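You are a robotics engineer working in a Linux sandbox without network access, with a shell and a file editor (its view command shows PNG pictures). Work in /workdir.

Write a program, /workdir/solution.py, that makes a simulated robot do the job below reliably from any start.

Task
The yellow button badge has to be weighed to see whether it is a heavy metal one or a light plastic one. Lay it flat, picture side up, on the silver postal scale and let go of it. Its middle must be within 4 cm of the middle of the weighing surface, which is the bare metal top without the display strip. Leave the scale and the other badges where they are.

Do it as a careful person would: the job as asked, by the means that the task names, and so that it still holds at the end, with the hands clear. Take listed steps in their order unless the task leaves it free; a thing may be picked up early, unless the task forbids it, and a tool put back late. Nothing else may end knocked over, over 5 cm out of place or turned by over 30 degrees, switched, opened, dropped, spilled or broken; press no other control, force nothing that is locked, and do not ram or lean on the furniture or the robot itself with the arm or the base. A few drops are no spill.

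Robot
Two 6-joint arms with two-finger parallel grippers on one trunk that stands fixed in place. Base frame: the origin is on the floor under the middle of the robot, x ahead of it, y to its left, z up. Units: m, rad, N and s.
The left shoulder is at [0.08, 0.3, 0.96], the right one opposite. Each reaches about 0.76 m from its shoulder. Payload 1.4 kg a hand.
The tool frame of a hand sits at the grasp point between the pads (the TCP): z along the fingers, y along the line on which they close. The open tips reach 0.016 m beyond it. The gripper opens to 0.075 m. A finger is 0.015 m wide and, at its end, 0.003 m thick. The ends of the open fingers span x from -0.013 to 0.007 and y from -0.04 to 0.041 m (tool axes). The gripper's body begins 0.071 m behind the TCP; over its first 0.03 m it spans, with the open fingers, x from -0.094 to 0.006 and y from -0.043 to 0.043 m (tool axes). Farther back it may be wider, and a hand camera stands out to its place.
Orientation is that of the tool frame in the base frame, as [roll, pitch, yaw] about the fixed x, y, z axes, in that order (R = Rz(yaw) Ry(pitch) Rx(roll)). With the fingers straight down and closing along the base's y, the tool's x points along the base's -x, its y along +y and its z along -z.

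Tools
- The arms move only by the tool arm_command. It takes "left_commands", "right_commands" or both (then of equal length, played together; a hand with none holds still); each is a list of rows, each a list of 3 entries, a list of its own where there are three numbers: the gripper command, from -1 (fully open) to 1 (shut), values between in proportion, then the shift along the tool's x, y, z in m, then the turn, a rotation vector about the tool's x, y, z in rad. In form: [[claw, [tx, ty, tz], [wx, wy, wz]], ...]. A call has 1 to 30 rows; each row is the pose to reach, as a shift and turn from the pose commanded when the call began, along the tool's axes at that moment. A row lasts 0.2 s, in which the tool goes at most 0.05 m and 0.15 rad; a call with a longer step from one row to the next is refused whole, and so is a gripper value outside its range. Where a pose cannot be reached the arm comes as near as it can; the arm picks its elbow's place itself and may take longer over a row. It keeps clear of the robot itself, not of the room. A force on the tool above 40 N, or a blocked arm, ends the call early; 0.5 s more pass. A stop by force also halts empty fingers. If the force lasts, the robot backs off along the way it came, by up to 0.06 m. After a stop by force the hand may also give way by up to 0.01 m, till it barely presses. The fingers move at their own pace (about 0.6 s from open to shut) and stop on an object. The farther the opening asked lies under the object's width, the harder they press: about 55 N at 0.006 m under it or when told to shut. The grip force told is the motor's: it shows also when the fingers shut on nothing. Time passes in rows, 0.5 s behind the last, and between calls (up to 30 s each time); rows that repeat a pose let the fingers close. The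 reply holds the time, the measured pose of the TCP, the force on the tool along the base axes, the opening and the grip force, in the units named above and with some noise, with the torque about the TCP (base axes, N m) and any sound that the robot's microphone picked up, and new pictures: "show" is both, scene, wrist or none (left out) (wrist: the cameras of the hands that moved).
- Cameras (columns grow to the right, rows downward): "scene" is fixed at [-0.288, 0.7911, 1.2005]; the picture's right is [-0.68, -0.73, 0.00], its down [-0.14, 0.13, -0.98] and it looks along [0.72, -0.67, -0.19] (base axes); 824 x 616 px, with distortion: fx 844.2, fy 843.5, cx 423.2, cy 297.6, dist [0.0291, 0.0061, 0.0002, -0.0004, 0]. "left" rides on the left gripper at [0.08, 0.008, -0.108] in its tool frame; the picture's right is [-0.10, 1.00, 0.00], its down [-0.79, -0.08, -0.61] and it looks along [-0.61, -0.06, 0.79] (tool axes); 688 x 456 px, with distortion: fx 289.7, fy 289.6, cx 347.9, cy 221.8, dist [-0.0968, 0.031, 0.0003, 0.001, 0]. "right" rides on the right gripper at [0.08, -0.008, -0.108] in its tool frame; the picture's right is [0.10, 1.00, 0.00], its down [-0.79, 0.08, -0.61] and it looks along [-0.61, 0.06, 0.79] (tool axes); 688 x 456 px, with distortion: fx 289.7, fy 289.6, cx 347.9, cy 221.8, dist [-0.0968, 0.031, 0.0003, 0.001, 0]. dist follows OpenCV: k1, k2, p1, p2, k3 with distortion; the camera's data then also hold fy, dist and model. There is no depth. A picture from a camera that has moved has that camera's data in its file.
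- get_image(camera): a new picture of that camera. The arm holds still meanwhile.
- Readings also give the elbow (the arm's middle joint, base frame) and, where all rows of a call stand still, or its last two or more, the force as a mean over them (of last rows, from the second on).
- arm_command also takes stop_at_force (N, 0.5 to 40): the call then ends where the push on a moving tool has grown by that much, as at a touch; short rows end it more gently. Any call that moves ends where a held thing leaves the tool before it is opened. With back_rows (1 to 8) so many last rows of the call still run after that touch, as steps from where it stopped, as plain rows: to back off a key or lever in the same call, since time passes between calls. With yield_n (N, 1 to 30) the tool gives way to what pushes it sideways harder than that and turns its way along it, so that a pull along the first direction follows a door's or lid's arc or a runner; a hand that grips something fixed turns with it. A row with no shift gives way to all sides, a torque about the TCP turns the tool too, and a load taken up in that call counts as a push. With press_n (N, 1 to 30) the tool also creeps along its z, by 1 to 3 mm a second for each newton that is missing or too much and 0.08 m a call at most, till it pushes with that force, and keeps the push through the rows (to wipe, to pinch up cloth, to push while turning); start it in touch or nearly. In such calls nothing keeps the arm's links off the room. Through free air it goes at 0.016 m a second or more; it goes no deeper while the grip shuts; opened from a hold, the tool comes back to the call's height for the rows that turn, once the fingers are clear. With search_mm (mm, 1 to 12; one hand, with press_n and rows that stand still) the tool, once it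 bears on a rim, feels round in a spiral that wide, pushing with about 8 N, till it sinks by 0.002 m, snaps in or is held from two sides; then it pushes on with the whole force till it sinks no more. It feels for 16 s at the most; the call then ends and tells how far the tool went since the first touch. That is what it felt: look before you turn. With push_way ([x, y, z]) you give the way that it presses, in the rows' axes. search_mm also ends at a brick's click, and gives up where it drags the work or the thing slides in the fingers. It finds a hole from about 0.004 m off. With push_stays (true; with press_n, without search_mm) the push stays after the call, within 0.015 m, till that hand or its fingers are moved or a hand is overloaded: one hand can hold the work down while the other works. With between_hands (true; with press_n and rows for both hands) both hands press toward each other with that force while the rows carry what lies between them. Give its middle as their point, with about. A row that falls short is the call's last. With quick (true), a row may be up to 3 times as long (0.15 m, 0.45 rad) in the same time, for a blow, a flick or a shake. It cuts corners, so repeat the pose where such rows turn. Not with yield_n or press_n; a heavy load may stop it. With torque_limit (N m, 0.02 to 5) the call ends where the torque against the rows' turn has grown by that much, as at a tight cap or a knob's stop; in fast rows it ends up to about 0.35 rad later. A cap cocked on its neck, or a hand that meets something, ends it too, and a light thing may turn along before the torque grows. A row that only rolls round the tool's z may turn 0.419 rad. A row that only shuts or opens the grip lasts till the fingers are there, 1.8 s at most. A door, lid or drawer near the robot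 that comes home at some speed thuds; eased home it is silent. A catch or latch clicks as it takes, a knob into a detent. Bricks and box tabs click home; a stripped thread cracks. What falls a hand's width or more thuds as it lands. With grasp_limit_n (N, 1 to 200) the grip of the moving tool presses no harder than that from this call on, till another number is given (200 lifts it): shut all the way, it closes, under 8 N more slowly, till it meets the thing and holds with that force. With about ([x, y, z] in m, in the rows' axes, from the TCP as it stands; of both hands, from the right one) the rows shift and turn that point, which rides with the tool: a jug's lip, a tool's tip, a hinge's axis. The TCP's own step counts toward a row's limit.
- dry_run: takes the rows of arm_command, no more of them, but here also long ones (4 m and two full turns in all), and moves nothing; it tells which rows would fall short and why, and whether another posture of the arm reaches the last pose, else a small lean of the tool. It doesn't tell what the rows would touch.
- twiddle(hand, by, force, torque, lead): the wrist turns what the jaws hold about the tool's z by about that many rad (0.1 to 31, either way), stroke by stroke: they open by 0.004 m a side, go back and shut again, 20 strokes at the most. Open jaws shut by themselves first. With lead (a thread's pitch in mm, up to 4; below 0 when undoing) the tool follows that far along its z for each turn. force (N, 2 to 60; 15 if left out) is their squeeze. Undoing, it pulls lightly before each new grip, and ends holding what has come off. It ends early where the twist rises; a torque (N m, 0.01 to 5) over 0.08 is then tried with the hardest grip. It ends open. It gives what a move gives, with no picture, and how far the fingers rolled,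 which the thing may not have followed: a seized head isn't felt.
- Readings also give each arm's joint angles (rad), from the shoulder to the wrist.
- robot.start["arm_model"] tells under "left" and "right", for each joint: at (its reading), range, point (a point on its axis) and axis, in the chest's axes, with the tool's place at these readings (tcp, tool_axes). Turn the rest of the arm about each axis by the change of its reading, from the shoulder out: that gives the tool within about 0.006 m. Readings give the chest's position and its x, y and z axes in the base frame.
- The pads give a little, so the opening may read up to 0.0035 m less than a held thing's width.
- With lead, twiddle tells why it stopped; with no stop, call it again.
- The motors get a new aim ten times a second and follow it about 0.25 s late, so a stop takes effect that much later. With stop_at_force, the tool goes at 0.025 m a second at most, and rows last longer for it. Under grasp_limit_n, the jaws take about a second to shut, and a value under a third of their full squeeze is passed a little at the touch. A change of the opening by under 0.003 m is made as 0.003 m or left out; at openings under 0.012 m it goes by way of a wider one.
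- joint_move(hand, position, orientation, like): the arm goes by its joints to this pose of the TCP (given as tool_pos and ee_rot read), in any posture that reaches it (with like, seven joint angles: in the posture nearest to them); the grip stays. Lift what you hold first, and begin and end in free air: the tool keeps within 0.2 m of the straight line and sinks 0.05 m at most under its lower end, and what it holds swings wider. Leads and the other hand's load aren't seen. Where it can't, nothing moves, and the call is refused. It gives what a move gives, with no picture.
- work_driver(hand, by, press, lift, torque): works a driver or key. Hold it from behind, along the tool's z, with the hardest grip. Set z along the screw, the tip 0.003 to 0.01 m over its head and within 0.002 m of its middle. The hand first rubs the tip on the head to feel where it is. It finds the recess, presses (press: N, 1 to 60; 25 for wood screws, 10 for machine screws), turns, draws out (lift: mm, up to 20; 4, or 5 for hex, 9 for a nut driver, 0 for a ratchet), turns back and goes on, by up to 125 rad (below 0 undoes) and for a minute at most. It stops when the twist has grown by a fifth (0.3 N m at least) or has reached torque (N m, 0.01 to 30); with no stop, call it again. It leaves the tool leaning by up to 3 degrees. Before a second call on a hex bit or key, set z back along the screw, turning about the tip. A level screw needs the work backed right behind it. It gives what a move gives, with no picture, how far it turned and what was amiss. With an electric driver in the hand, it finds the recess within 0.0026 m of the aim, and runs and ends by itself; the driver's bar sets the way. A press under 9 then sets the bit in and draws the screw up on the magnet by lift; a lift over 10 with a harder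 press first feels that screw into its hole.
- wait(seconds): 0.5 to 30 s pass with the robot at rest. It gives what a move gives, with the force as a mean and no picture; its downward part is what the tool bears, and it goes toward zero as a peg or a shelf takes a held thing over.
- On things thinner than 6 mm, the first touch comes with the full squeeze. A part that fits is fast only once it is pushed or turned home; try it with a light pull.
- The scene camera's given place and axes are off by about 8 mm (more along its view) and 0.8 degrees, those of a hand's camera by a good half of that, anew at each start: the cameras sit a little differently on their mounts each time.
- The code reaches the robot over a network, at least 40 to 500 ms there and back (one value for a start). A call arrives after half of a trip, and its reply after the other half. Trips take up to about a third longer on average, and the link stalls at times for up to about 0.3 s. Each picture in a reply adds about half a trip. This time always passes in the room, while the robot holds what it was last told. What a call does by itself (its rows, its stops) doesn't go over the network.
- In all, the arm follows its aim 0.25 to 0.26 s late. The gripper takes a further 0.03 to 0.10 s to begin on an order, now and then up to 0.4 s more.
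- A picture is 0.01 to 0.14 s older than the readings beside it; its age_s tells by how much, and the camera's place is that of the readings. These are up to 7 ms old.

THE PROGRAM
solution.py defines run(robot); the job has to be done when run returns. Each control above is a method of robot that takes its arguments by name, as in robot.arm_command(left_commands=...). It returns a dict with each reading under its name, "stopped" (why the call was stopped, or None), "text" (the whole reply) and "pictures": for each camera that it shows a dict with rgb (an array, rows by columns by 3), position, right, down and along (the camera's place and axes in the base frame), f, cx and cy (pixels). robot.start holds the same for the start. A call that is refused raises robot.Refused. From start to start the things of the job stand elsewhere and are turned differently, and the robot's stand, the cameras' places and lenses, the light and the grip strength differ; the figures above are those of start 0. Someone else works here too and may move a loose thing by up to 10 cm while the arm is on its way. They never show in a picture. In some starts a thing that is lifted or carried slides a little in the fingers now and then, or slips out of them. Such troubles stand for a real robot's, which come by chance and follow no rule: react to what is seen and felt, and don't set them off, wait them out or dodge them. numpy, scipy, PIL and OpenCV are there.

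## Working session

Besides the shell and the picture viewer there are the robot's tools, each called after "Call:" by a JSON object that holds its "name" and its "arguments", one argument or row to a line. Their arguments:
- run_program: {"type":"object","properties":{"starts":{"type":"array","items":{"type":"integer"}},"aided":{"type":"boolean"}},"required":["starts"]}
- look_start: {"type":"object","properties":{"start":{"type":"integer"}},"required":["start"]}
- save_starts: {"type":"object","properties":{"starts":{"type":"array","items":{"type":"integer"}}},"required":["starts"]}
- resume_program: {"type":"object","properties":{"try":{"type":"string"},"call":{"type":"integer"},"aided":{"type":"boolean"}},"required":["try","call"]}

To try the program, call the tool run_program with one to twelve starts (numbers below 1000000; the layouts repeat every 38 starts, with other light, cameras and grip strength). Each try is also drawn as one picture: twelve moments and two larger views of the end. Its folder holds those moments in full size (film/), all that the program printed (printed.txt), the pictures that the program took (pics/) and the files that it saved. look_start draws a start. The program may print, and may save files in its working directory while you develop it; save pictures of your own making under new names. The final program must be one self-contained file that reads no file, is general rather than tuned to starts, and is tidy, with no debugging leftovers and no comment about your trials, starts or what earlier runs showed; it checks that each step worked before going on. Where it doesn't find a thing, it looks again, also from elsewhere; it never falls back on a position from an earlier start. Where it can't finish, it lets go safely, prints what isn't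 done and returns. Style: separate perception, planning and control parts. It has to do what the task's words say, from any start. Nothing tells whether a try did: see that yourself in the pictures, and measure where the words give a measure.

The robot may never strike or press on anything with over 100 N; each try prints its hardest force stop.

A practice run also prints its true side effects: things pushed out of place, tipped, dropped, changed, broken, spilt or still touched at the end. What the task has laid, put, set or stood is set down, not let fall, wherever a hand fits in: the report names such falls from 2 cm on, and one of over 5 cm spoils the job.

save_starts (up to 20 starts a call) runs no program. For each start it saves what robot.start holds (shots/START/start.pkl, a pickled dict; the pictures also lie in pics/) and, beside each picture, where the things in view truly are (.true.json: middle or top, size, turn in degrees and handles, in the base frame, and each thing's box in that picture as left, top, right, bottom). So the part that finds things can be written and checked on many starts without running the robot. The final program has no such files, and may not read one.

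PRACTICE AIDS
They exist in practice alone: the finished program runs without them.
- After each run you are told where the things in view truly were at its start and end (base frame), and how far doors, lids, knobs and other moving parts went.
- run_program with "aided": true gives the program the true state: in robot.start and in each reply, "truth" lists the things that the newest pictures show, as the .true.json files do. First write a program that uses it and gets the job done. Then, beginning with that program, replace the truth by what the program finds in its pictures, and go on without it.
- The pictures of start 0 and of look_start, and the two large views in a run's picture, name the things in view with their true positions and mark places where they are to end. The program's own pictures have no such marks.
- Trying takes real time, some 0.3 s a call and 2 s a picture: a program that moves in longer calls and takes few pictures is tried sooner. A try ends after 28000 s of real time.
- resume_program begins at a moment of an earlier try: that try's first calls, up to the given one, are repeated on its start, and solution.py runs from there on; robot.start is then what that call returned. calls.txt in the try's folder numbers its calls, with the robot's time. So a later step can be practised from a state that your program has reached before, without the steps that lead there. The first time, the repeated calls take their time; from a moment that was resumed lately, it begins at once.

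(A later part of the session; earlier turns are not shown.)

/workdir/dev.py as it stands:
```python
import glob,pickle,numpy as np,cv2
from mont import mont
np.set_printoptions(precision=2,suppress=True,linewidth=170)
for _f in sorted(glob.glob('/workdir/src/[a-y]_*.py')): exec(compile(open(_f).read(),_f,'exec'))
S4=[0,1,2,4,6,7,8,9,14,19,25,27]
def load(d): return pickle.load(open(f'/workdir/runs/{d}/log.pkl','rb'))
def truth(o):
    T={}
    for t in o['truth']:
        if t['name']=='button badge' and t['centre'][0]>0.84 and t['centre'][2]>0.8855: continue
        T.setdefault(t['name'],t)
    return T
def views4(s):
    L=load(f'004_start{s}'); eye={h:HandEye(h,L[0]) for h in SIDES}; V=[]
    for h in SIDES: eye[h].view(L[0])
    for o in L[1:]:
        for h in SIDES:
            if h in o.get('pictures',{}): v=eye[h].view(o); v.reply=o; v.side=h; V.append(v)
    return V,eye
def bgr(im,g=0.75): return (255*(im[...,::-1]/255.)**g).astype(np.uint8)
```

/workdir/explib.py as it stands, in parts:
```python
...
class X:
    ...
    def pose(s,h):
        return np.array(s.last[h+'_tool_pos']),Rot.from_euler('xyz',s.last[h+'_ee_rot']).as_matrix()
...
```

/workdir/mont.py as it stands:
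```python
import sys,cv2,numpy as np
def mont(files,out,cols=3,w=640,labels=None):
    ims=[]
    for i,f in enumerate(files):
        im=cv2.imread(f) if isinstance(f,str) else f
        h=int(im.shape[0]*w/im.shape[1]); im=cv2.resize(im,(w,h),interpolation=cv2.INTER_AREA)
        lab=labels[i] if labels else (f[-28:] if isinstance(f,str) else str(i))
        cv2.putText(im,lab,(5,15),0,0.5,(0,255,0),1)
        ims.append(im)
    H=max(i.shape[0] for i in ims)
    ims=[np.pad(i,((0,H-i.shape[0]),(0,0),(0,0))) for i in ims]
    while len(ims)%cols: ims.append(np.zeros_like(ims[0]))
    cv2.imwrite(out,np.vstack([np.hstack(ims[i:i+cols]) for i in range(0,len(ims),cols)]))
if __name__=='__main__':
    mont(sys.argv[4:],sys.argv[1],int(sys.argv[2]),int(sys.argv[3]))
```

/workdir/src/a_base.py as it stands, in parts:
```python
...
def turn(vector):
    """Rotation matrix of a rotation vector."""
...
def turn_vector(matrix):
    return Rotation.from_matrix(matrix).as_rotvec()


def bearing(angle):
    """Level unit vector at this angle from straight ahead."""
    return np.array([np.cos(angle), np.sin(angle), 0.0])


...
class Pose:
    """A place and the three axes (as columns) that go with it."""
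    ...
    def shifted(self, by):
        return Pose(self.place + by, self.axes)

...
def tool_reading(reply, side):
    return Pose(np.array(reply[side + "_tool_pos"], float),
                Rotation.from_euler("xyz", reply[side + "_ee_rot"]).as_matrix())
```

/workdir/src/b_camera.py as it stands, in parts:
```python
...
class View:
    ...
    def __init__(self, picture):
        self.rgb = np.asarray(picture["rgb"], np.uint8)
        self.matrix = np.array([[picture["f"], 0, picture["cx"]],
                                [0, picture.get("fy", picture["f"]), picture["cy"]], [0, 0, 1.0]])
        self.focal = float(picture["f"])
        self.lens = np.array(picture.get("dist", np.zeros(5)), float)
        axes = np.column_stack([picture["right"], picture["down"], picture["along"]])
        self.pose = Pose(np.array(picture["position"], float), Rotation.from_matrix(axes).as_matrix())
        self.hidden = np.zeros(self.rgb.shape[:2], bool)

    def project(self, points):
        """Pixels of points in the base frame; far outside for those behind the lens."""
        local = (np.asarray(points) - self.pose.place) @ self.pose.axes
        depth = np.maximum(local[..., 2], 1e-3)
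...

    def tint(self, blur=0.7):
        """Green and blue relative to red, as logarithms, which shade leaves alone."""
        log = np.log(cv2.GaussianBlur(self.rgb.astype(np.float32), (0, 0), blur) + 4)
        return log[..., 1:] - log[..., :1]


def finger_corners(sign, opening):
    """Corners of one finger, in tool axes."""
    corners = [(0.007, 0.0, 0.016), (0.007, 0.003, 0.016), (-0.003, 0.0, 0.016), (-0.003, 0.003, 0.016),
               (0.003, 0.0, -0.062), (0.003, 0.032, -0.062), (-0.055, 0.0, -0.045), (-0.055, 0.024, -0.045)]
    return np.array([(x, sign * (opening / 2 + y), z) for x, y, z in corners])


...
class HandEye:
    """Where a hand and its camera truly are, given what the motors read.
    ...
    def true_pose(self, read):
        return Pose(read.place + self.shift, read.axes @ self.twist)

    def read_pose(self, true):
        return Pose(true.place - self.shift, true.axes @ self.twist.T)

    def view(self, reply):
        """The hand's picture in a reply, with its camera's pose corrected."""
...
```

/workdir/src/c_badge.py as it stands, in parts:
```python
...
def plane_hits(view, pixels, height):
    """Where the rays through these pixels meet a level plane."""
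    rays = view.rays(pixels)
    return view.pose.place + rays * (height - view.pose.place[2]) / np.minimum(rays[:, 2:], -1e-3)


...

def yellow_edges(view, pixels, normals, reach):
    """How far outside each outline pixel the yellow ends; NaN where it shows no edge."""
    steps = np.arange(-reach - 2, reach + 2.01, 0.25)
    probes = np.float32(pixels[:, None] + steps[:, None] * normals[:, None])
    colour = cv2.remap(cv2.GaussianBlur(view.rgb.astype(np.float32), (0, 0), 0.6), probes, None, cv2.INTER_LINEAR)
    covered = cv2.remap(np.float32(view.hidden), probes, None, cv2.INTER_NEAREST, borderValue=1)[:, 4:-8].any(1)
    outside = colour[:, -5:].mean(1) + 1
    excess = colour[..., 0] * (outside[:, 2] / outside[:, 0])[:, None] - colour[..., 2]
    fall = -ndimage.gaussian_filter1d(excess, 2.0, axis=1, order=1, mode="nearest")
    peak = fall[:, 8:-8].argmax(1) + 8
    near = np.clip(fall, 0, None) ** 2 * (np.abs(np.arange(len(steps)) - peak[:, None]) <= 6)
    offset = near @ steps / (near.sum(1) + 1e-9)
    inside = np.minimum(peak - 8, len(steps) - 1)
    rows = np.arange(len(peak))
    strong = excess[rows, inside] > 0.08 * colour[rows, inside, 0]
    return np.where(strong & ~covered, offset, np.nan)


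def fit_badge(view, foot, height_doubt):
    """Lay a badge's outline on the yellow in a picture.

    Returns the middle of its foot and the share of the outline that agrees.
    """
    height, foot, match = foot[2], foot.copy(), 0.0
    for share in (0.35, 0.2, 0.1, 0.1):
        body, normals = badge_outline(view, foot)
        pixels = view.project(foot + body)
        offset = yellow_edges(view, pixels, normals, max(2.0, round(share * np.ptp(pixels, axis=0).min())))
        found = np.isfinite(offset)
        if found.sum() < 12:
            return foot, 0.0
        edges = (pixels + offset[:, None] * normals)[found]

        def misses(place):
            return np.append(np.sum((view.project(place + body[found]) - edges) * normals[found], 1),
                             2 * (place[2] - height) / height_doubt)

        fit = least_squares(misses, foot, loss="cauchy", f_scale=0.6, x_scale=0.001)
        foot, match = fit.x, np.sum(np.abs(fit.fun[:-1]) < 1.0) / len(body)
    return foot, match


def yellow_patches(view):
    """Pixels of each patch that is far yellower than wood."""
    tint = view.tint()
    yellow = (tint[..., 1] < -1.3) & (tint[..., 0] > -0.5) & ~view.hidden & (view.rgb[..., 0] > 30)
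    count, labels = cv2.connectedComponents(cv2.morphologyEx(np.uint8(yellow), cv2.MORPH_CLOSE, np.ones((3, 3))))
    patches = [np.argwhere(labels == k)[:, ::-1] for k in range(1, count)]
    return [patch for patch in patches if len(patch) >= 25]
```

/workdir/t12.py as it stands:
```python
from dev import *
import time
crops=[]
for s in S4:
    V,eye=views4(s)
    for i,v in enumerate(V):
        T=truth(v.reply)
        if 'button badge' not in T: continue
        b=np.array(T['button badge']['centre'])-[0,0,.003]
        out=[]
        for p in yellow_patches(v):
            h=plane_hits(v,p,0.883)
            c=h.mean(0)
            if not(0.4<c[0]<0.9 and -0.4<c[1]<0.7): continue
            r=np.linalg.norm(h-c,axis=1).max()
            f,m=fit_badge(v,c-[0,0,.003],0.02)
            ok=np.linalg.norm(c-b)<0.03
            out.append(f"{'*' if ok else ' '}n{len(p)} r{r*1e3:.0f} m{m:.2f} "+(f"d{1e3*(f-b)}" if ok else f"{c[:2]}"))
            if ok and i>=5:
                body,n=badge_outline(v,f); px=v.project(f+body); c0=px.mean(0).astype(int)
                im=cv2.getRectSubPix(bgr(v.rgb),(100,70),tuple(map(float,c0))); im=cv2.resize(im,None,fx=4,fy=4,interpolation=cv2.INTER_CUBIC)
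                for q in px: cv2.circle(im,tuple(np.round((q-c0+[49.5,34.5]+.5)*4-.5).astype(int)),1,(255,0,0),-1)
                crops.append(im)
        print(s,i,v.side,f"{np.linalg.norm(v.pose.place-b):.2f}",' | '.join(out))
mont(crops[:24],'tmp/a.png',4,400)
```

View /workdir/tmp/a.png

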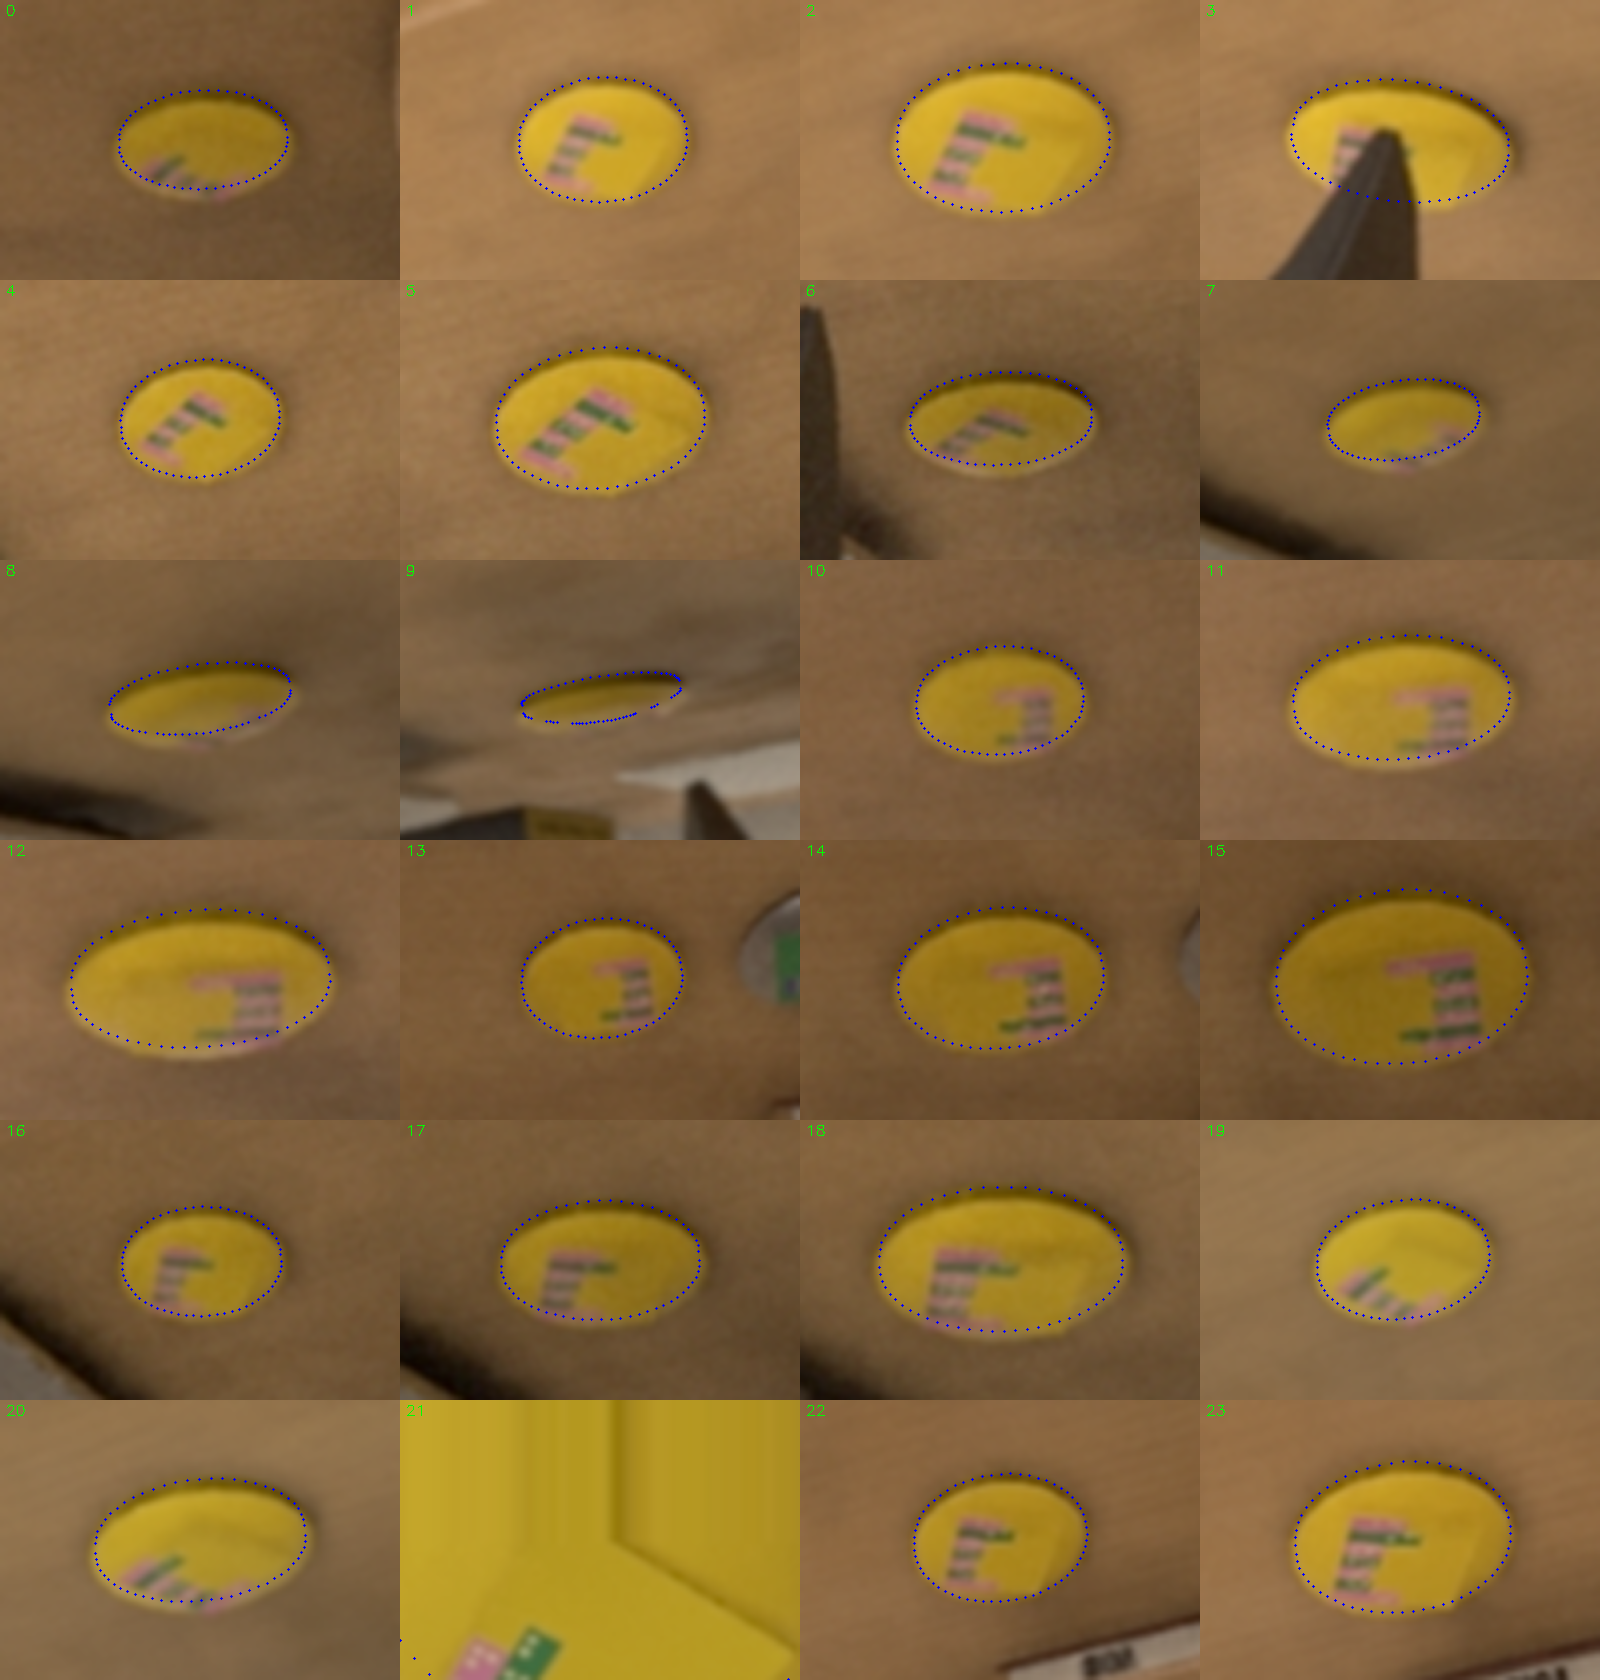

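```bash
cd /workdir && python3 - <<'E'
import re
s=open('src/c_badge.py').read()
a=s.index('def yellow_edges'); b=s.index('def fit_badge')
s=s[:a]+'''def yellow_edges(view, pixels, normals, reach):
    """How far outside each outline pixel the yellow ends; NaN where it shows no edge."""
    steps = np.arange(reach + 3, -reach - 1.01, -0.25)
    probes = np.float32(pixels[:, None] + steps[:, None] * normals[:, None])
    blue = cv2.remap(np.exp(view.tint(0.6)[..., 1]), probes, None, cv2.INTER_LINEAR, borderValue=1)
    covered = cv2.remap(np.float32(view.hidden), probes, None, cv2.INTER_NEAREST, borderValue=1)[:, 8:].any(1)
    yellowness = 1 - blue / blue[:, :5].mean(1, keepdims=True)
    level = 0.4 * yellowness.max(1, keepdims=True)
    first = np.maximum((yellowness > level).argmax(1), 1)[:, None]
    before, after = (np.take_along_axis(yellowness, first + k, 1) for k in (-1, 0))
    offset = steps[first] + 0.25 * (after - level) / np.maximum(after - before, 1e-6)
    return np.where((level[:, 0] > 0.08) & (first[:, 0] > 5) & ~covered, offset[:, 0], np.nan)


'''+s[b:]
open('src/c_badge.py','w').write(s)
s=open('src/a_base.py').read()
s=re.sub(r'BADGE_PROFILE = .*','BADGE_PROFILE = [(0.019, 0.0), (0.019, 0.0024), (0.016, 0.0042), (0.012, 0.006)]',s)
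open('src/a_base.py','w').write(s)
s=open('src/b_camera.py').read()
s=s.replace('''        self.hidden = np.zeros(self.rgb.shape[:2], bool)
''','''        self.hidden = np.zeros(self.rgb.shape[:2], bool)
        # Green and blue relative to red, as logarithms, which shade leaves alone.
        log = np.log(cv2.GaussianBlur(self.rgb.astype(np.float32), (0, 0), 0.7) + 4)
        self.tint = log[..., 1:] - log[..., :1]
''')
a=s.index('\n    def tint(self'); b=s.index('\n\ndef finger_corners')
s=s[:a]+s[b:]
open('src/b_camera.py','w').write(s)
s=open('src/c_badge.py').read()
s=s.replace('view.tint(0.6)','view.tint').replace('view.tint()','view.tint')
open('src/c_badge.py','w').write(s)
E
cat > t13.py <<'E'
from dev import *
R=[]
for s in S4:
    V,eye=views4(s); row=[]
    for i,v in enumerate(V):
        T=truth(v.reply)
        if 'button badge' not in T: continue
        b=np.array(T['button badge']['centre'])-[0,0,.003]
        for p in yellow_patches(v):
            c=plane_hits(v,p,0.883).mean(0)
            if np.linalg.norm(c-b)>0.03: continue
            f,m=fit_badge(v,c-[0,0,.003],0.05)
            if m<0.5: continue
            d=np.linalg.norm(b-v.pose.place); e=np.linalg.norm(f-v.pose.place)
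            px=290*.019/d
            R.append((d,(d/e-1)*px,m)); row.append(f"{i}:{(e-d)*1e3:+.0f}({m:.2f})")
    print(s,' '.join(row))
R=np.array(R)
for lo,hi in [(0,.19),(.19,.24),(.24,.3),(.3,.45),(.45,.6),(.6,1)]:
    k=(R[:,0]>lo)&(R[:,0]<hi); print(lo,hi,k.sum(),R[k,1].mean(),R[k,1].std(),R[k,2].mean())
E
python3 t13.py
```

```text
0 0:-41(0.88) 1:-56(0.89) 2:-32(0.76) 3:-32(0.76) 4:-30(0.74) 5:-2(0.70)
1 0:-46(0.91) 1:-34(1.00) 2:-11(0.89) 3:-13(0.85) 5:-6(0.90) 6:-1(0.87) 7:-0(0.67)
2 0:-50(0.80) 1:-52(0.92) 2:-27(0.89) 3:-22(1.00) 4:-17(1.00) 5:-11(1.00) 6:-4(0.89) 7:+4(0.75)
4 0:-24(0.78) 1:-24(0.77) 2:-38(0.84) 3:-41(0.80) 4:-34(0.76) 5:-2(0.75) 6:+9(0.73) 7:+42(0.91)
6 0:-20(0.81) 1:-32(0.80) 2:-38(0.90) 3:-33(0.89) 4:-29(0.87) 5:-11(0.89) 6:-4(0.84) 7:-1(0.81)
7 0:-21(0.77) 1:-23(0.77) 2:-20(0.92) 3:-17(0.92) 5:-7(0.89) 6:-3(0.89) 7:-1(0.87)
8 0:-60(1.00) 1:-56(0.92) 2:-41(0.86) 3:-42(0.89) 4:-35(0.89) 5:-12(0.89) 6:-6(0.77) 7:-4(0.69)
9 0:-32(0.88) 1:-31(0.89) 2:-6(0.77) 3:-17(0.77) 4:-23(0.85) 5:-2(0.84) 6:+4(0.67) 7:+4(0.50)
14 0:-74(0.89) 1:-59(0.97) 2:-12(0.85) 3:-13(0.94) 5:-6(0.95) 6:-1(0.95) 7:+1(0.87)
19 0:-29(0.52) 1:-42(0.88) 2:-21(0.71) 3:-16(0.69) 3:-16(0.69) 5:-9(0.76) 6:-4(0.76) 7:-1(0.73)
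25 0:+3(0.86) 1:-16(0.78) 2:-26(0.85) 3:-35(0.85) 4:-17(0.74) 5:-3(0.82) 6:+3(0.67) 7:+5(0.59)
27 0:-7(0.95) 2:-61(0.81) 3:-55(0.76) 4:-34(0.79) 5:-5(0.77) 6:+8(0.76) 7:+13(0.70)
0 0.19 8 -0.47264941594309057 0.9335020544618461 0.719807704056696
0.19 0.24 13 -0.013998122068887807 0.5381473553433941 0.7857451688096849
0.24 0.3 13 0.22282354828135562 0.9547372992061606 0.8510249830814346
0.3 0.45 14 0.6860865071834782 0.2057337077718246 0.8640552995391705
0.45 0.6 27 0.7698133411173819 0.26853085463153603 0.8407631421744325
0.6 1 15 0.43014365798587473 0.2754646307110373 0.8234217171717172
```

```bash
cd /workdir && sed -i 's/level = 0.4 \* yell/level = 0.5 * yell/; s/level\[:, 0\] > 0.08/level[:, 0] > 0.1/' src/c_badge.py && python3 t13.py && sed -i 's/fit_badge(v,c-\[0,0,.003\],0.02)/fit_badge(v,c-[0,0,.003],0.05)/; s/ok and i>=5/ok and i>=6/' t12.py && python3 t12.py >/dev/null
```

```text
0 0:+15(0.91) 1:-7(0.88) 2:-1(0.74) 3:-4(0.76) 4:-6(0.71) 5:+8(0.72)
1 0:-26(0.89) 1:-18(1.00) 2:+1(0.85) 3:-3(0.81) 5:+0(0.87) 6:+4(0.85) 7:+5(0.67)
2 0:-22(0.86) 1:-31(0.91) 2:-11(0.87) 3:-15(0.98) 4:-8(1.00) 5:-5(0.94) 6:+0(0.85) 7:+9(0.81)
4 0:+9(0.77) 1:+13(0.74) 2:+1(0.84) 3:-5(0.80) 4:-8(0.77) 5:+11(0.73) 6:+18(0.71) 7:+54(0.76)
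6 0:+27(0.80) 1:+9(0.80) 2:-10(0.90) 3:-9(0.89) 4:-11(0.85) 5:-2(0.87) 6:+2(0.88) 7:+3(0.83)
7 0:+13(0.77) 1:+5(0.76) 2:-11(0.92) 3:-7(0.92) 5:-0(0.89) 6:+2(0.89) 7:+2(0.85)
8 0:-38(1.00) 1:-31(1.00) 2:-18(0.80) 3:-22(0.87) 4:-22(0.89) 5:-3(0.87) 6:+0(0.73) 7:+1(0.70)
9 0:-2(0.88) 1:-8(0.89) 2:+18(0.75) 3:+7(0.76) 4:-12(0.85) 5:+4(0.82) 6:+10(0.67) 7:+5(0.50)
14 0:-43(0.88) 1:-36(0.98) 2:-3(0.85) 3:-4(0.94) 5:-0(0.94) 6:+3(0.94) 7:+4(0.87)
19 0:+13(0.55) 1:-18(0.86) 2:-12(0.73) 3:-7(0.71) 3:-7(0.71) 5:-2(0.76) 6:+1(0.76) 7:+3(0.73)
25 0:+32(0.83) 1:+19(0.77) 2:-6(0.84) 3:-14(0.84) 4:+1(0.76) 5:+4(0.77) 6:+9(0.67) 7:+11(0.66)
27 0:+38(1.00) 2:-25(0.80) 3:-27(0.74) 4:+6(0.79) 5:+7(0.75) 6:+15(0.73) 7:+24(0.77)
0 0.19 8 -1.2647398292809022 1.0695055764763546 0.7389800219941349
0.19 0.24 13 -0.6874229843037596 0.5835052984215119 0.7820935784645461
0.24 0.3 13 -0.389734364005568 0.9866255316178707 0.8220390160914354
0.3 0.45 14 0.3125660590436579 0.18280255138523235 0.859447004608295
0.45 0.6 27 0.2093535763214756 0.27769395568061095 0.8343227299880525
0.6 1 15 -0.019574994306156168 0.26938466108091197 0.8253787878787879
```

View /workdir/tmp/a.png

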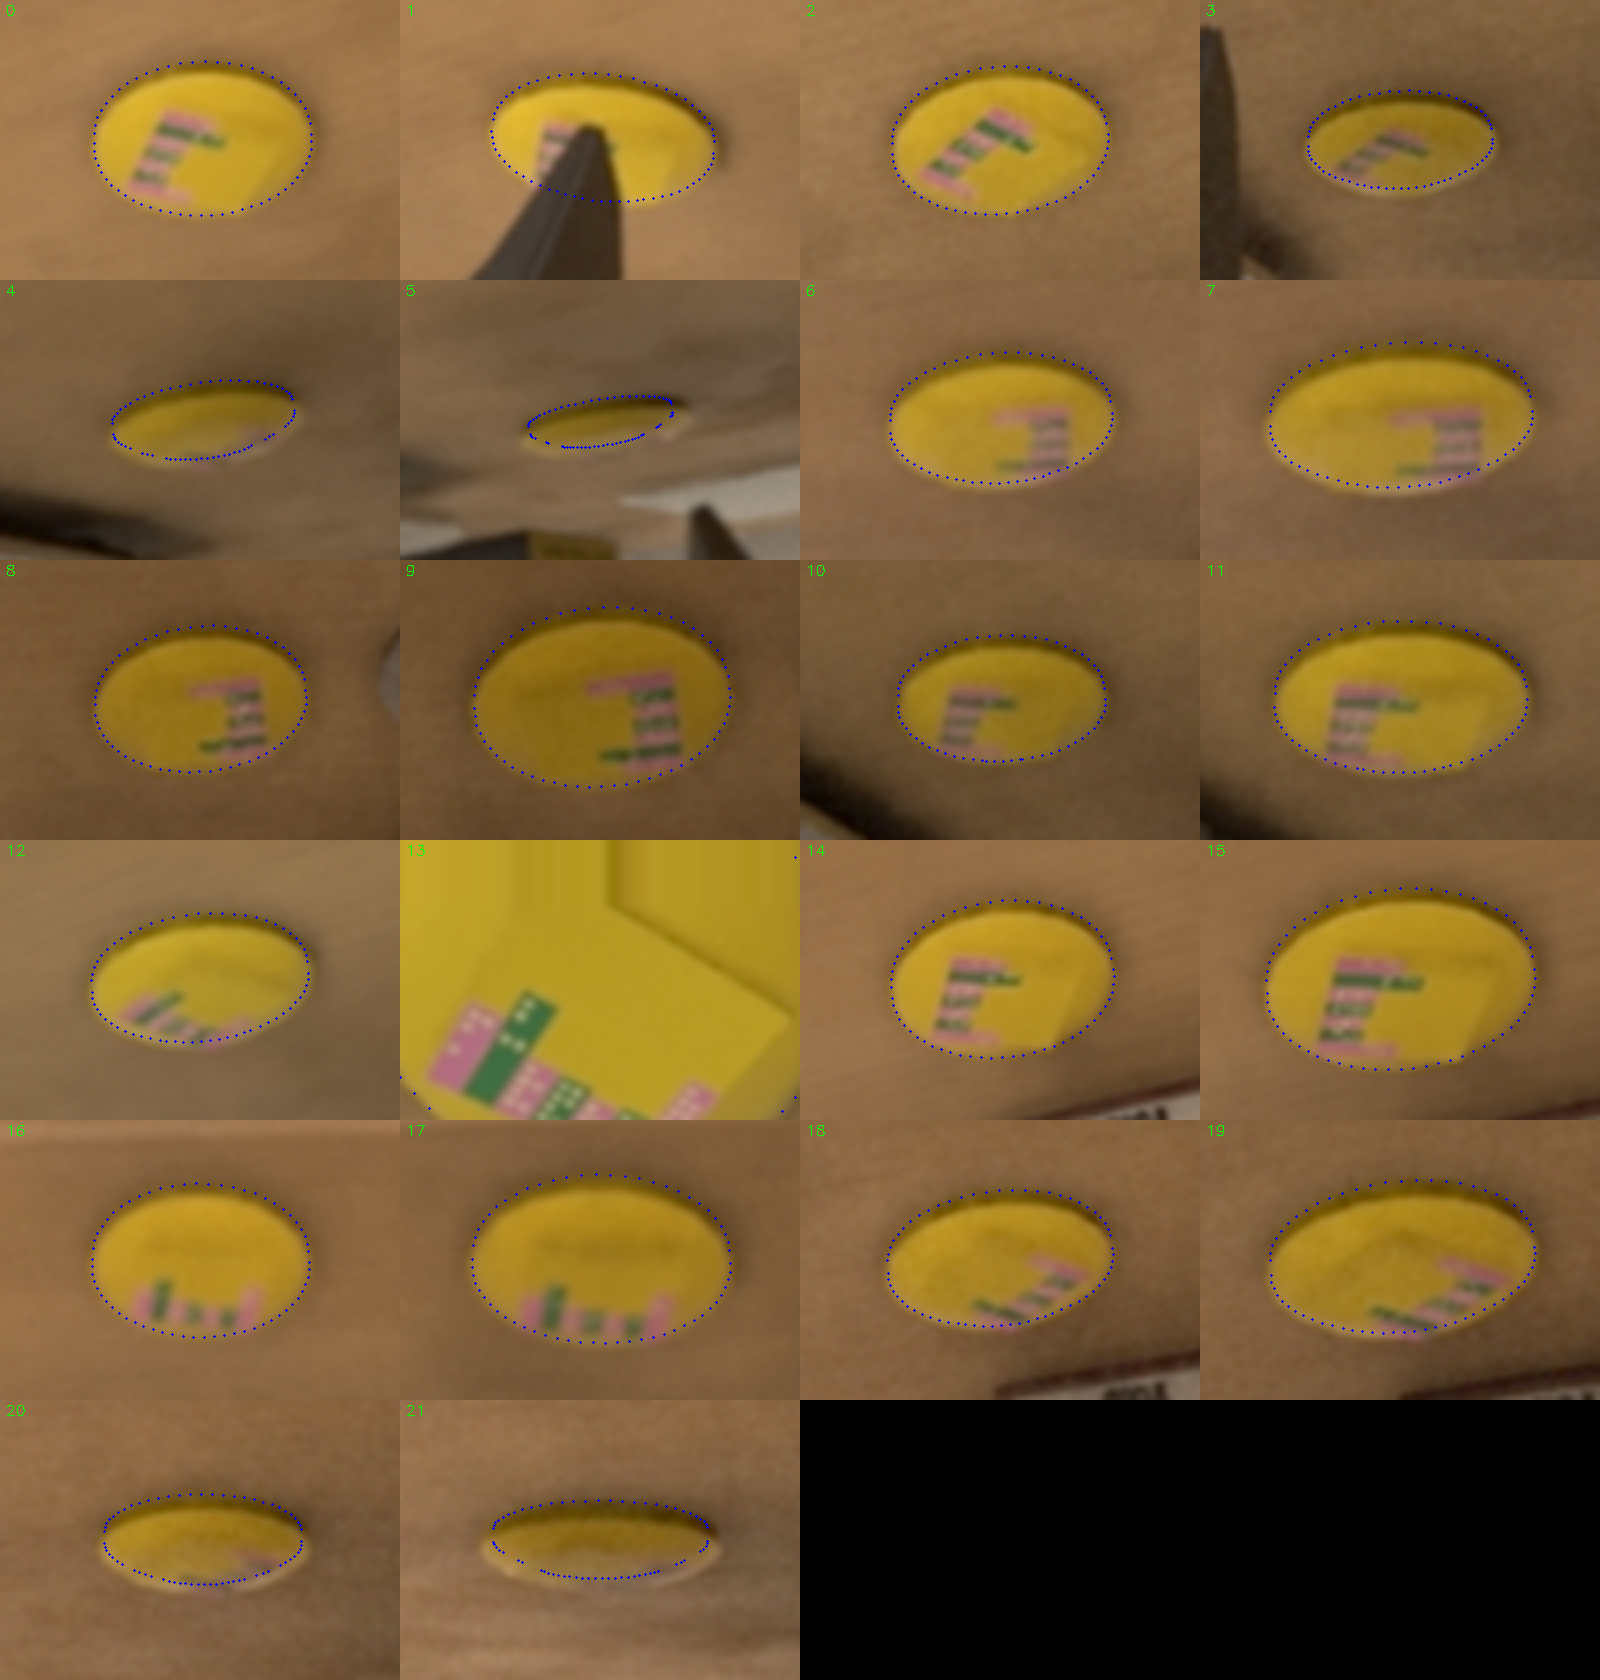

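```bash
cd /workdir && sed -i 's/level = 0.5 \* yell/level = 0.45 * yell/' src/c_badge.py && cat > exp3.py <<'E'
import pickle
np.set_printoptions(precision=1,suppress=True,linewidth=170)
def hand_axes(heading,tilt): return turn(heading*UP)@turn([0,-tilt,0])@np.diag([-1.,1,-1])
def tip_pose(tip,heading,tilt):
    R=hand_axes(heading,tilt); return Pose(np.array(tip)-R@TIP,R)
LOG=[]
class H:
    def __init__(s,robot,side):
        s.r=robot; s.side=side; s.o=robot.start; s.eye=HandEye(side,s.o); s.eye.view(s.o); s.claw=-1; s.base=np.array([0.06,0.3 if side=='left' else -0.3,0])
    @property
    def pose(s): return s.eye.true_pose(tool_reading(s.o,s.side))
    def go(s,P,v=0.03,hold=1,look=False,tag='',**k):
        rd=tool_reading(s.o,s.side); aim=s.eye.read_pose(P)
        d=rd.axes.T@(aim.place-rd.place); r=turn_vector(rd.axes.T@aim.axes)
        n=int(min(26,max(1,np.ceil(max(np.linalg.norm(d)/v,np.linalg.norm(r)/0.1)))))
        rows=[[s.claw,list(d*i/n),list(r*i/n)] for i in range(1,n+1)]; rows+=[rows[-1]]*hold
        if look: k['show']='wrist'
        s.o=s.r.arm_command(**{s.side+'_commands':rows},**k); s.o['args']=(s.side,rows,k); s.o['tag']=tag; LOG.append(s.o)
        Q=s.pose
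        if look: s.v=s.eye.view(s.o)
        if tag: print(tag,'z %.1f'%(Q.tip[2]*1e3-880),'err',1e3*(Q.tip-P.tip),np.degrees(turn_vector(Q.axes@P.axes.T)),'F',np.array(s.o[s.side+'_force']),'w',s.o[s.side+'_grip_width'],s.o[s.side+'_gripper_force'],s.o['stopped'] or '','REACH' if 'reach' in s.o['text'] else '')
        return s.o
def TR(o,name):
    return [t for t in o['truth'] if t['name']==name and t.get('centre',[0])[0]<0.82][0]
def see(h,guess,doubt):
    best=None
    for p in yellow_patches(h.v):
        c=plane_hits(h.v,p,guess[2]+.003).mean(0)
        if np.linalg.norm(c-guess)<0.13:
            f,m=fit_badge(h.v,c-[0,0,.003],doubt)
            if best is None or m>best[1]: best=f,m
    return best
def body(robot):
    h=H(robot,'left'); d=DEG
    h.go(h.pose.shifted([0,0,.09]))
    for a,hd in [(20,5),(0,0),(-25,-20)]:
        h.go(tip_pose(h.base+.32*bearing(a*d)+[0,0,1.09],hd*d,25*d),look=True)
    b=np.array(TR(h.o,'button badge')['centre'])-[0,0,.003]
    pan=np.array(TR(h.o,'postal scale pan')['top'])
    for back,up in [(.05,.09),(.03,.06)]:
        a=np.arctan2(*(b-h.base)[1::-1]); r=np.hypot(*(b-h.base)[:2]); rp=np.hypot(*(pan-h.base)[:2])
        tilt=np.clip(np.interp(max(r,rp),[0.52,0.59,0.63,0.67],[21,34,42,48]),25,48)*d
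        h.go(tip_pose(b-back*bearing(a)+up*UP,a,tilt),look=True,tag='hover')
        b=np.array(TR(h.o,'button badge')['centre'])-[0,0,.003]
    f,m=see(h,b,0.01); print('r',r,'tilt',tilt/d,'seen',1e3*(f-b),m)
    h.claw=-0.55
    h.go(tip_pose(f+.03*UP-.005*bearing(a),a,tilt),look=True,tag='above')
    f,m=see(h,f,0.004); print('seen',1e3*(f-b),m)
    for i in range(3): h.go(tip_pose(f+.016*UP,a,tilt),v=.01,tag='fine')
    h.go(h.pose,look=True,hold=0)
    f,m=see(h,f,0.004); print('seen',1e3*(f-b),m)
    for i in range(9):
        z=h.pose.tip[2]
        h.go(h.pose.shifted([0,0,-.004]),tag='step',hold=2)
        if i>1 and z-h.pose.tip[2]<0.001: break
    h.go(h.pose.shifted([0,0,-.003]),tag='more',hold=2,look=True)
    g=f.copy(); g[2]=h.pose.tip[2]
    for doubt in (0.0005,0.05):
        g2,m=see(h,g,doubt); print('badge from tip (fwd,left,up)',1e3*turn(-a*UP)@(g2-h.pose.tip),m)
    h.claw=0.5
    h.go(h.pose,hold=6,tag='close',look=True,grasp_limit_n=20); print(TR(h.o,'button badge'))
    h.go(h.pose.shifted([0,0,.02]),v=.005,tag='lift',look=True); print(TR(h.o,'button badge'))
    h.go(tip_pose(f+.034*UP,a,tilt),v=.01,tag='lift2')
    a2=np.arctan2(*(pan-h.base)[1::-1])
    h.go(tip_pose(pan+.016*UP,a2,tilt),v=.015,tag='carry',look=True); print(TR(h.o,'button badge'))
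    h.go(h.pose.shifted([0,0,-.035]),v=.004,stop_at_force=4,tag='down',look=True); print(TR(h.o,'button badge'))
    print(h.o['text'][:300])
    h.claw=-0.5
    h.go(h.pose,hold=4,tag='open')
    h.go(h.pose.shifted([0,0,.05]),tag='up',look=True); print(TR(h.o,'button badge'))
def run(robot):
    LOG.append(robot.start)
    try: body(robot)
    finally: pickle.dump(LOG,open('log.pkl','wb'))
E
cat src/[a-c]_*.py exp3.py > solution.py; python3 -c "import solution"
```

```text
(no output)
```

Call:
{"name": "run_program", "arguments": {
  "starts": [8,19],
  "aided": true
}}

```text
start 8: the program ran to its end; ended at 41 s after 24 calls; force stops 0; side effects: none; picture: runs/005_start8/film.png
truly, at the start (base frame, m): button badge middle [0.582, 0.076, 0.883], turned -39.0 degrees; postal scale pan top [0.626, -0.05, 0.898], turned 90.0 degrees; badge blank middle [0.55, 0.42, 0.883], turned 100.0 degrees; badge blank middle [0.55, 0.475, 0.883], turned 50.0 degrees; badge blank middle [0.55, 0.53, 0.883], turned 0.0 degrees; rubber stamp middle [0.694, 0.27, 0.919], turned -90.0 degrees; postal scale middle [0.644, -0.05, 0.889], turned 90.0 degrees; open disc mailer middle [0.59, -0.62, 0.888], turned -90.0 degrees; band shirt middle [0.771, -0.375, 0.885], its own corners [[0.653, -0.235, 0.882], [0.882, -0.234, 0.882], [0.723, -0.321, 0.883], [0.818, -0.321, 0.885]], 33% lying open; postal scale tare button middle [0.73, 0.005, 0.899], slid to -0.0 (shut 0.0, open 0.002); open disc mailer flap middle [0.692, -0.62, 0.978], turned to 105.0 degrees (shut 0.0, open 115.0)
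truly, at the end (base frame, m): button badge middle [0.62, -0.038, 0.901], turned -48.0 degrees; postal scale pan top [0.626, -0.05, 0.898], turned 90.0 degrees; postal scale middle [0.644, -0.05, 0.889], turned 90.0 degrees; postal scale tare button middle [0.73, 0.005, 0.899], slid to -0.0 (shut 0.0, open 0.002); rubber stamp middle [0.694, 0.27, 0.919], turned -90.0 degrees; cassette case middle [0.95, -0.06, 0.888], turned -95.0 degrees; index card middle [0.933, 0.07, 0.881], turned 0.0 degrees; band shirt middle [0.771, -0.375, 0.885], its own corners [[0.653, -0.235, 0.882], [0.882, -0.234, 0.882], [0.723, -0.321, 0.883], [0.818, -0.321, 0.885]], 33% lying open; open disc mailer middle [0.59, -0.62, 0.888], turned -90.0 degrees; open disc mailer flap middle [0.692, -0.62, 0.978], turned to 105.0 degrees (shut 0.0, open 115.0)
truly, parts that move: postal scale tare button slides from 0 (shut) to 2 (open) mm: -0 at the start, -0 to -0 on the way, -0 at the end; open disc mailer flap turns from 0 (shut) to 115 (open) degrees: 105 at the start, 105 to 105 on the way, 105 at the end
4 -0.9  0.1] [-0.2 -0.1  0.1] F [-2.3  1.7  0.2] w 0.0581 0.1  
seen [ 2.8 -7.6  4.9] 0.6666666666666666
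step z 18.8 err [1.2 0.  2.4] [-0.  -0.1  0.1] F [-0.8  0.9  1.9] w 0.0581 0.0  
step z 15.4 err [ 1.3 -0.3  0.6] [-0.2 -0.2 -0.1] F [-0.4  0.4  1.6] w 0.0581 0.1  
step z 12.9 err [ 0.3 -0.3  1.5] [0. 0. 0.] F [-0.3  0.4  1.9] w 0.0581 0.0  
step z 7.5 err [-0.9  0.1 -1.4] [ 0.1  0.1 -0. ] F [ 0.5 -0.5  2.3] w 0.0581 0.0  
step z 7.2 err [ 1.6 -0.6  3.8] [-0.2 -0.5  0.1] F [ 0.  -0.5  2.7] w 0.0581 0.1  
more z 7.0 err [0.9 0.1 2.7] [-0.  -0.2  0. ] F [-0.7  0.1  2.7] w 0.0581 0.1  
badge from tip (fwd,left,up) [-4.3  1.1 -2.7] 0.696969696969697
badge from tip (fwd,left,up) [-4.2  1.1 -2.7] 0.696969696969697
close z 7.4 err [ 0.7 -0.1  0.4] [-0.2 -0.2  0. ] F [-0.8  0.8  4. ] w 0.0357 18.7  
{'name': 'button badge', 'centre': [0.582, 0.074, 0.883], 'size': [0.038, 0.038, 0.006], 'yaw': -40.0, 'tilt': 0, 'foot_top_z': [0.88, 0.886]}
lift z 8.4 err [ -4.2   1.6 -19. ] [ 0.7  1.6 -0.2] F [-1.9  0.6 -1.7] w 0.0357 19.0  
{'name': 'button badge', 'centre': [0.578, 0.076, 0.884], 'size': [0.038, 0.038, 0.006], 'yaw': -40.0, 'tilt': 2, 'foot_top_z': [0.88, 0.887]}
lift2 z 31.5 err [-0.4  0.5 -7.4] [0.5 0.9 0.4] F [-0.1  0.2 -2.4] w 0.0357 19.1  
carry z 48.2 err [ 2.2  0.3 14.2] [-0.3 -1.2  0.4] F [ 1.3 -0.2 -0.3] w 0.0357 18.7  
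{'name': 'button badge', 'centre': [0.62, -0.036, 0.921], 'size': [0.038, 0.038, 0.006], 'yaw': -48.0, 'tilt': 1, 'foot_top_z': [0.918, 0.924]}
down z 49.6 err [ 0.  -0.4 36.5] [-0.1 -0.1 -0.1] F [-5.3  4.  -0.8] w 0.0357 18.7 stopped in row 2 (left hand): the force on the tool changed by as much as was asked; the commanded pose now lies on the row's line, as far along as the tool got 
{'name': 'button badge', 'centre': [0.62, -0.037, 0.923], 'size': [0.038, 0.038, 0.006], 'yaw': -48.0, 'tilt': 0, 'foot_top_z': [0.92, 0.926]}
time: 37.5
left_tool_pos: [0.6219, -0.0464, 0.9448]
left_ee_rot: [-3.142, 0.875, 2.614]
left_force: [-5.3, 4.0, -0.8]
left_wrist_torque: [-0.05, -0.06, 0.0]
left_grip_width: 0.0357
left_gripper_force: 18.7
left_joint angles: [0.557, 1.134, 0.0, 0.429, 0.702, 1.593, 0.019]
left_elbow: [0.2799, 0.163,
open z 42.1 err [-0.2  0.7 -7.5] [ 0.3  0.5 -0. ] F [-0.1  1.1 -0.8] w 0.0567 0.1  
up z 70.6 err [ -0.2  -1.3 -21.6] [-1.1 -1.5 -0.2] F [-3.8  2.   0.4] w 0.0567 0.1  REACH
{'name': 'button badge', 'centre': [0.62, -0.038, 0.901], 'size': [0.038, 0.038, 0.006], 'yaw': -48.0, 'tilt': 0, 'foot_top_z': [0.898, 0.904]}

start 19: the program ran to its end; ended at 43 s after 25 calls; force stops 0; side effects: none; picture: runs/005_start19/film.png
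truly, at the start (base frame, m): button badge middle [0.481, 0.309, 0.883], turned 80.0 degrees; postal scale pan top [0.552, 0.087, 0.898], turned 90.0 degrees; badge blank middle [0.55, 0.48, 0.883], turned 0.0 degrees; badge blank middle [0.55, 0.425, 0.883], turned 50.0 degrees; band shirt middle [0.771, -0.425, 0.885], its own corners [[0.653, -0.285, 0.882], [0.882, -0.284, 0.882], [0.723, -0.371, 0.883], [0.818, -0.371, 0.885]], 33% lying open; badge blank middle [0.55, 0.37, 0.883], turned 100.0 degrees; open disc mailer middle [0.59, -0.67, 0.888], turned -90.0 degrees; postal scale middle [0.57, 0.087, 0.889], turned 90.0 degrees; rubber stamp middle [0.62, 0.407, 0.919], turned -90.0 degrees
truly, at the end (base frame, m): button badge middle [0.554, 0.091, 0.901], turned 55.0 degrees; postal scale pan top [0.552, 0.087, 0.898], turned 90.0 degrees; postal scale middle [0.57, 0.087, 0.889], turned 90.0 degrees; postal scale tare button middle [0.656, 0.142, 0.899], slid to -0.0 (shut 0.0, open 0.002); badge blank middle [0.55, 0.37, 0.883], turned 100.0 degrees; badge blank middle [0.55, 0.425, 0.883], turned 50.0 degrees; button badge middle [0.856, 0.314, 0.887], turned -160.0 degrees; band shirt middle [0.771, -0.425, 0.885], its own corners [[0.653, -0.285, 0.882], [0.882, -0.284, 0.882], [0.723, -0.371, 0.883], [0.818, -0.371, 0.885]], 33% lying open; badge blank middle [0.55, 0.48, 0.883], turned 0.0 degrees; index card middle [0.933, 0.02, 0.881], turned 0.0 degrees; button badge middle [0.856, 0.357, 0.887], turned 150.0 degrees; open disc mailer middle [0.59, -0.67, 0.888], turned -90.0 degrees; button badge middle [0.897, 0.314, 0.887], turned 90.0 degrees; button badge middle [0.897, 0.357, 0.887], turned 40.0 degrees
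truly, parts that move: postal scale tare button slides from 0 (shut) to 2 (open) mm: -0 at the start, -0 to -0 on the way, -0 at the end; badge press lever turns from -62 (shut) to 0 (open) degrees: -62 at the start, -62 to -62 on the way, -62 at the end
058 0.1  
seen [ 0.9 -0.8 -2. ] 0.7258064516129032
step z 13.3 err [0.5 0.  1.9] [-0.  -0.1  0.1] F [ 0.3 -0.4  1.6] w 0.058 0.1  
step z 9.3 err [-1.1  0.5 -0. ] [0.1 0.2 0. ] F [-0.6  0.9  2. ] w 0.058 0.0  
step z 4.8 err [ 0.5 -0.2 -0.5] [0. 0. 0.] F [-0.1  0.4  1.8] w 0.058 0.2  
step z 1.4 err [-0.1 -0.1  0.6] [0. 0. 0.] F [-0.9 -0.5  1.4] w 0.058 0.0  
step z 0.0 err [0.1 0.3 2.6] [-0.  -0.1 -0. ] F [-1.8 -0.3  3.5] w 0.058 0.2  
step z -0.2 err [ 0.  -0.3  3.8] [0. 0. 0.] F [ 1.4 -0.5  6.9] w 0.0578 0.0  
more z -0.4 err [0.1 0.1 2.8] [-0.1 -0.1 -0. ] F [ 2.1 -0.1  8.3] w 0.0578 0.0  
badge from tip (fwd,left,up) [-11.9   2.2  -0. ] 0.1935483870967742
badge from tip (fwd,left,up) [ 1.  -1.1 -3. ] 0.703125
close z -0.8 err [ 1.1  2.1 -0.4] [ 0.6 -0.3  0.3] F [0.1 0.9 5.6] w 0.0361 16.3  
{'name': 'button badge', 'centre': [0.481, 0.313, 0.883], 'size': [0.038, 0.038, 0.006], 'yaw': 79.0, 'tilt': 0, 'foot_top_z': [0.88, 0.886]}
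lift z 6.0 err [ -1.6  -1.2 -13.2] [-0.4  0.9 -0.2] F [-5.2  0.9 -0.9] w 0.0361 15.8  
{'name': 'button badge', 'centre': [0.48, 0.311, 0.889], 'size': [0.038, 0.038, 0.006], 'yaw': 79.0, 'tilt': 1, 'foot_top_z': [0.886, 0.893]}
lift2 z 23.7 err [-2.6  1.5 -8.3] [-0.1  1.2  0.3] F [ 4.1  0.3 -1.8] w 0.0361 15.4  
carry z 46.6 err [ 3.   0.7 12.6] [-0.3 -1.2  0.2] F [-6.6  3.6 -2.5] w 0.0361 15.9  
{'name': 'button badge', 'centre': [0.553, 0.092, 0.928], 'size': [0.038, 0.038, 0.006], 'yaw': 55.0, 'tilt': 0, 'foot_top_z': [0.925, 0.931]}
down z 48.0 err [-0.5 -0.5 36.4] [ 0.1  0.1 -0. ] F [-10.5   5.7  -4. ] w 0.0361 16.1 stopped in row 2 (left hand): the force on the tool changed by as much as was asked; the commanded pose now lies on the row's line, as far along as the tool got 
{'name': 'button badge', 'centre': [0.552, 0.092, 0.93], 'size': [0.038, 0.038, 0.006], 'yaw': 55.0, 'tilt': 0, 'foot_top_z': [0.926, 0.933]}
time: 39.9
left_tool_pos: [0.5535, 0.0876, 0.9448]
left_ee_rot: [3.082, 0.438, 2.684]
left_force: [-10.5, 5.7, -4.0]
left_wrist_torque: [0.0, -0.09, -0.05]
left_grip_width: 0.0361
left_gripper_force: 16.1
left_joint angles: [0.422, 0.922, 0.0, 0.642, 1.138, 1.616, -0.031]
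left_elbow: [0.2699, 0.205,
open z 48.3 err [ 0.9 -0.5  0.3] [-0.1 -0.2 -0.1] F [ 3.2 -1.2  1.6] w 0.0562 0.1  
up z 74.7 err [ -1.    1.1 -23.6] [-0.1 -0.3  0. ] F [ 2.9 -1.6  1.7] w 0.0562 0.1  REACH
{'name': 'button badge', 'centre': [0.554, 0.091, 0.901], 'size': [0.038, 0.038, 0.006], 'yaw': 55.0, 'tilt': 0, 'foot_top_z': [0.898, 0.904]}
```

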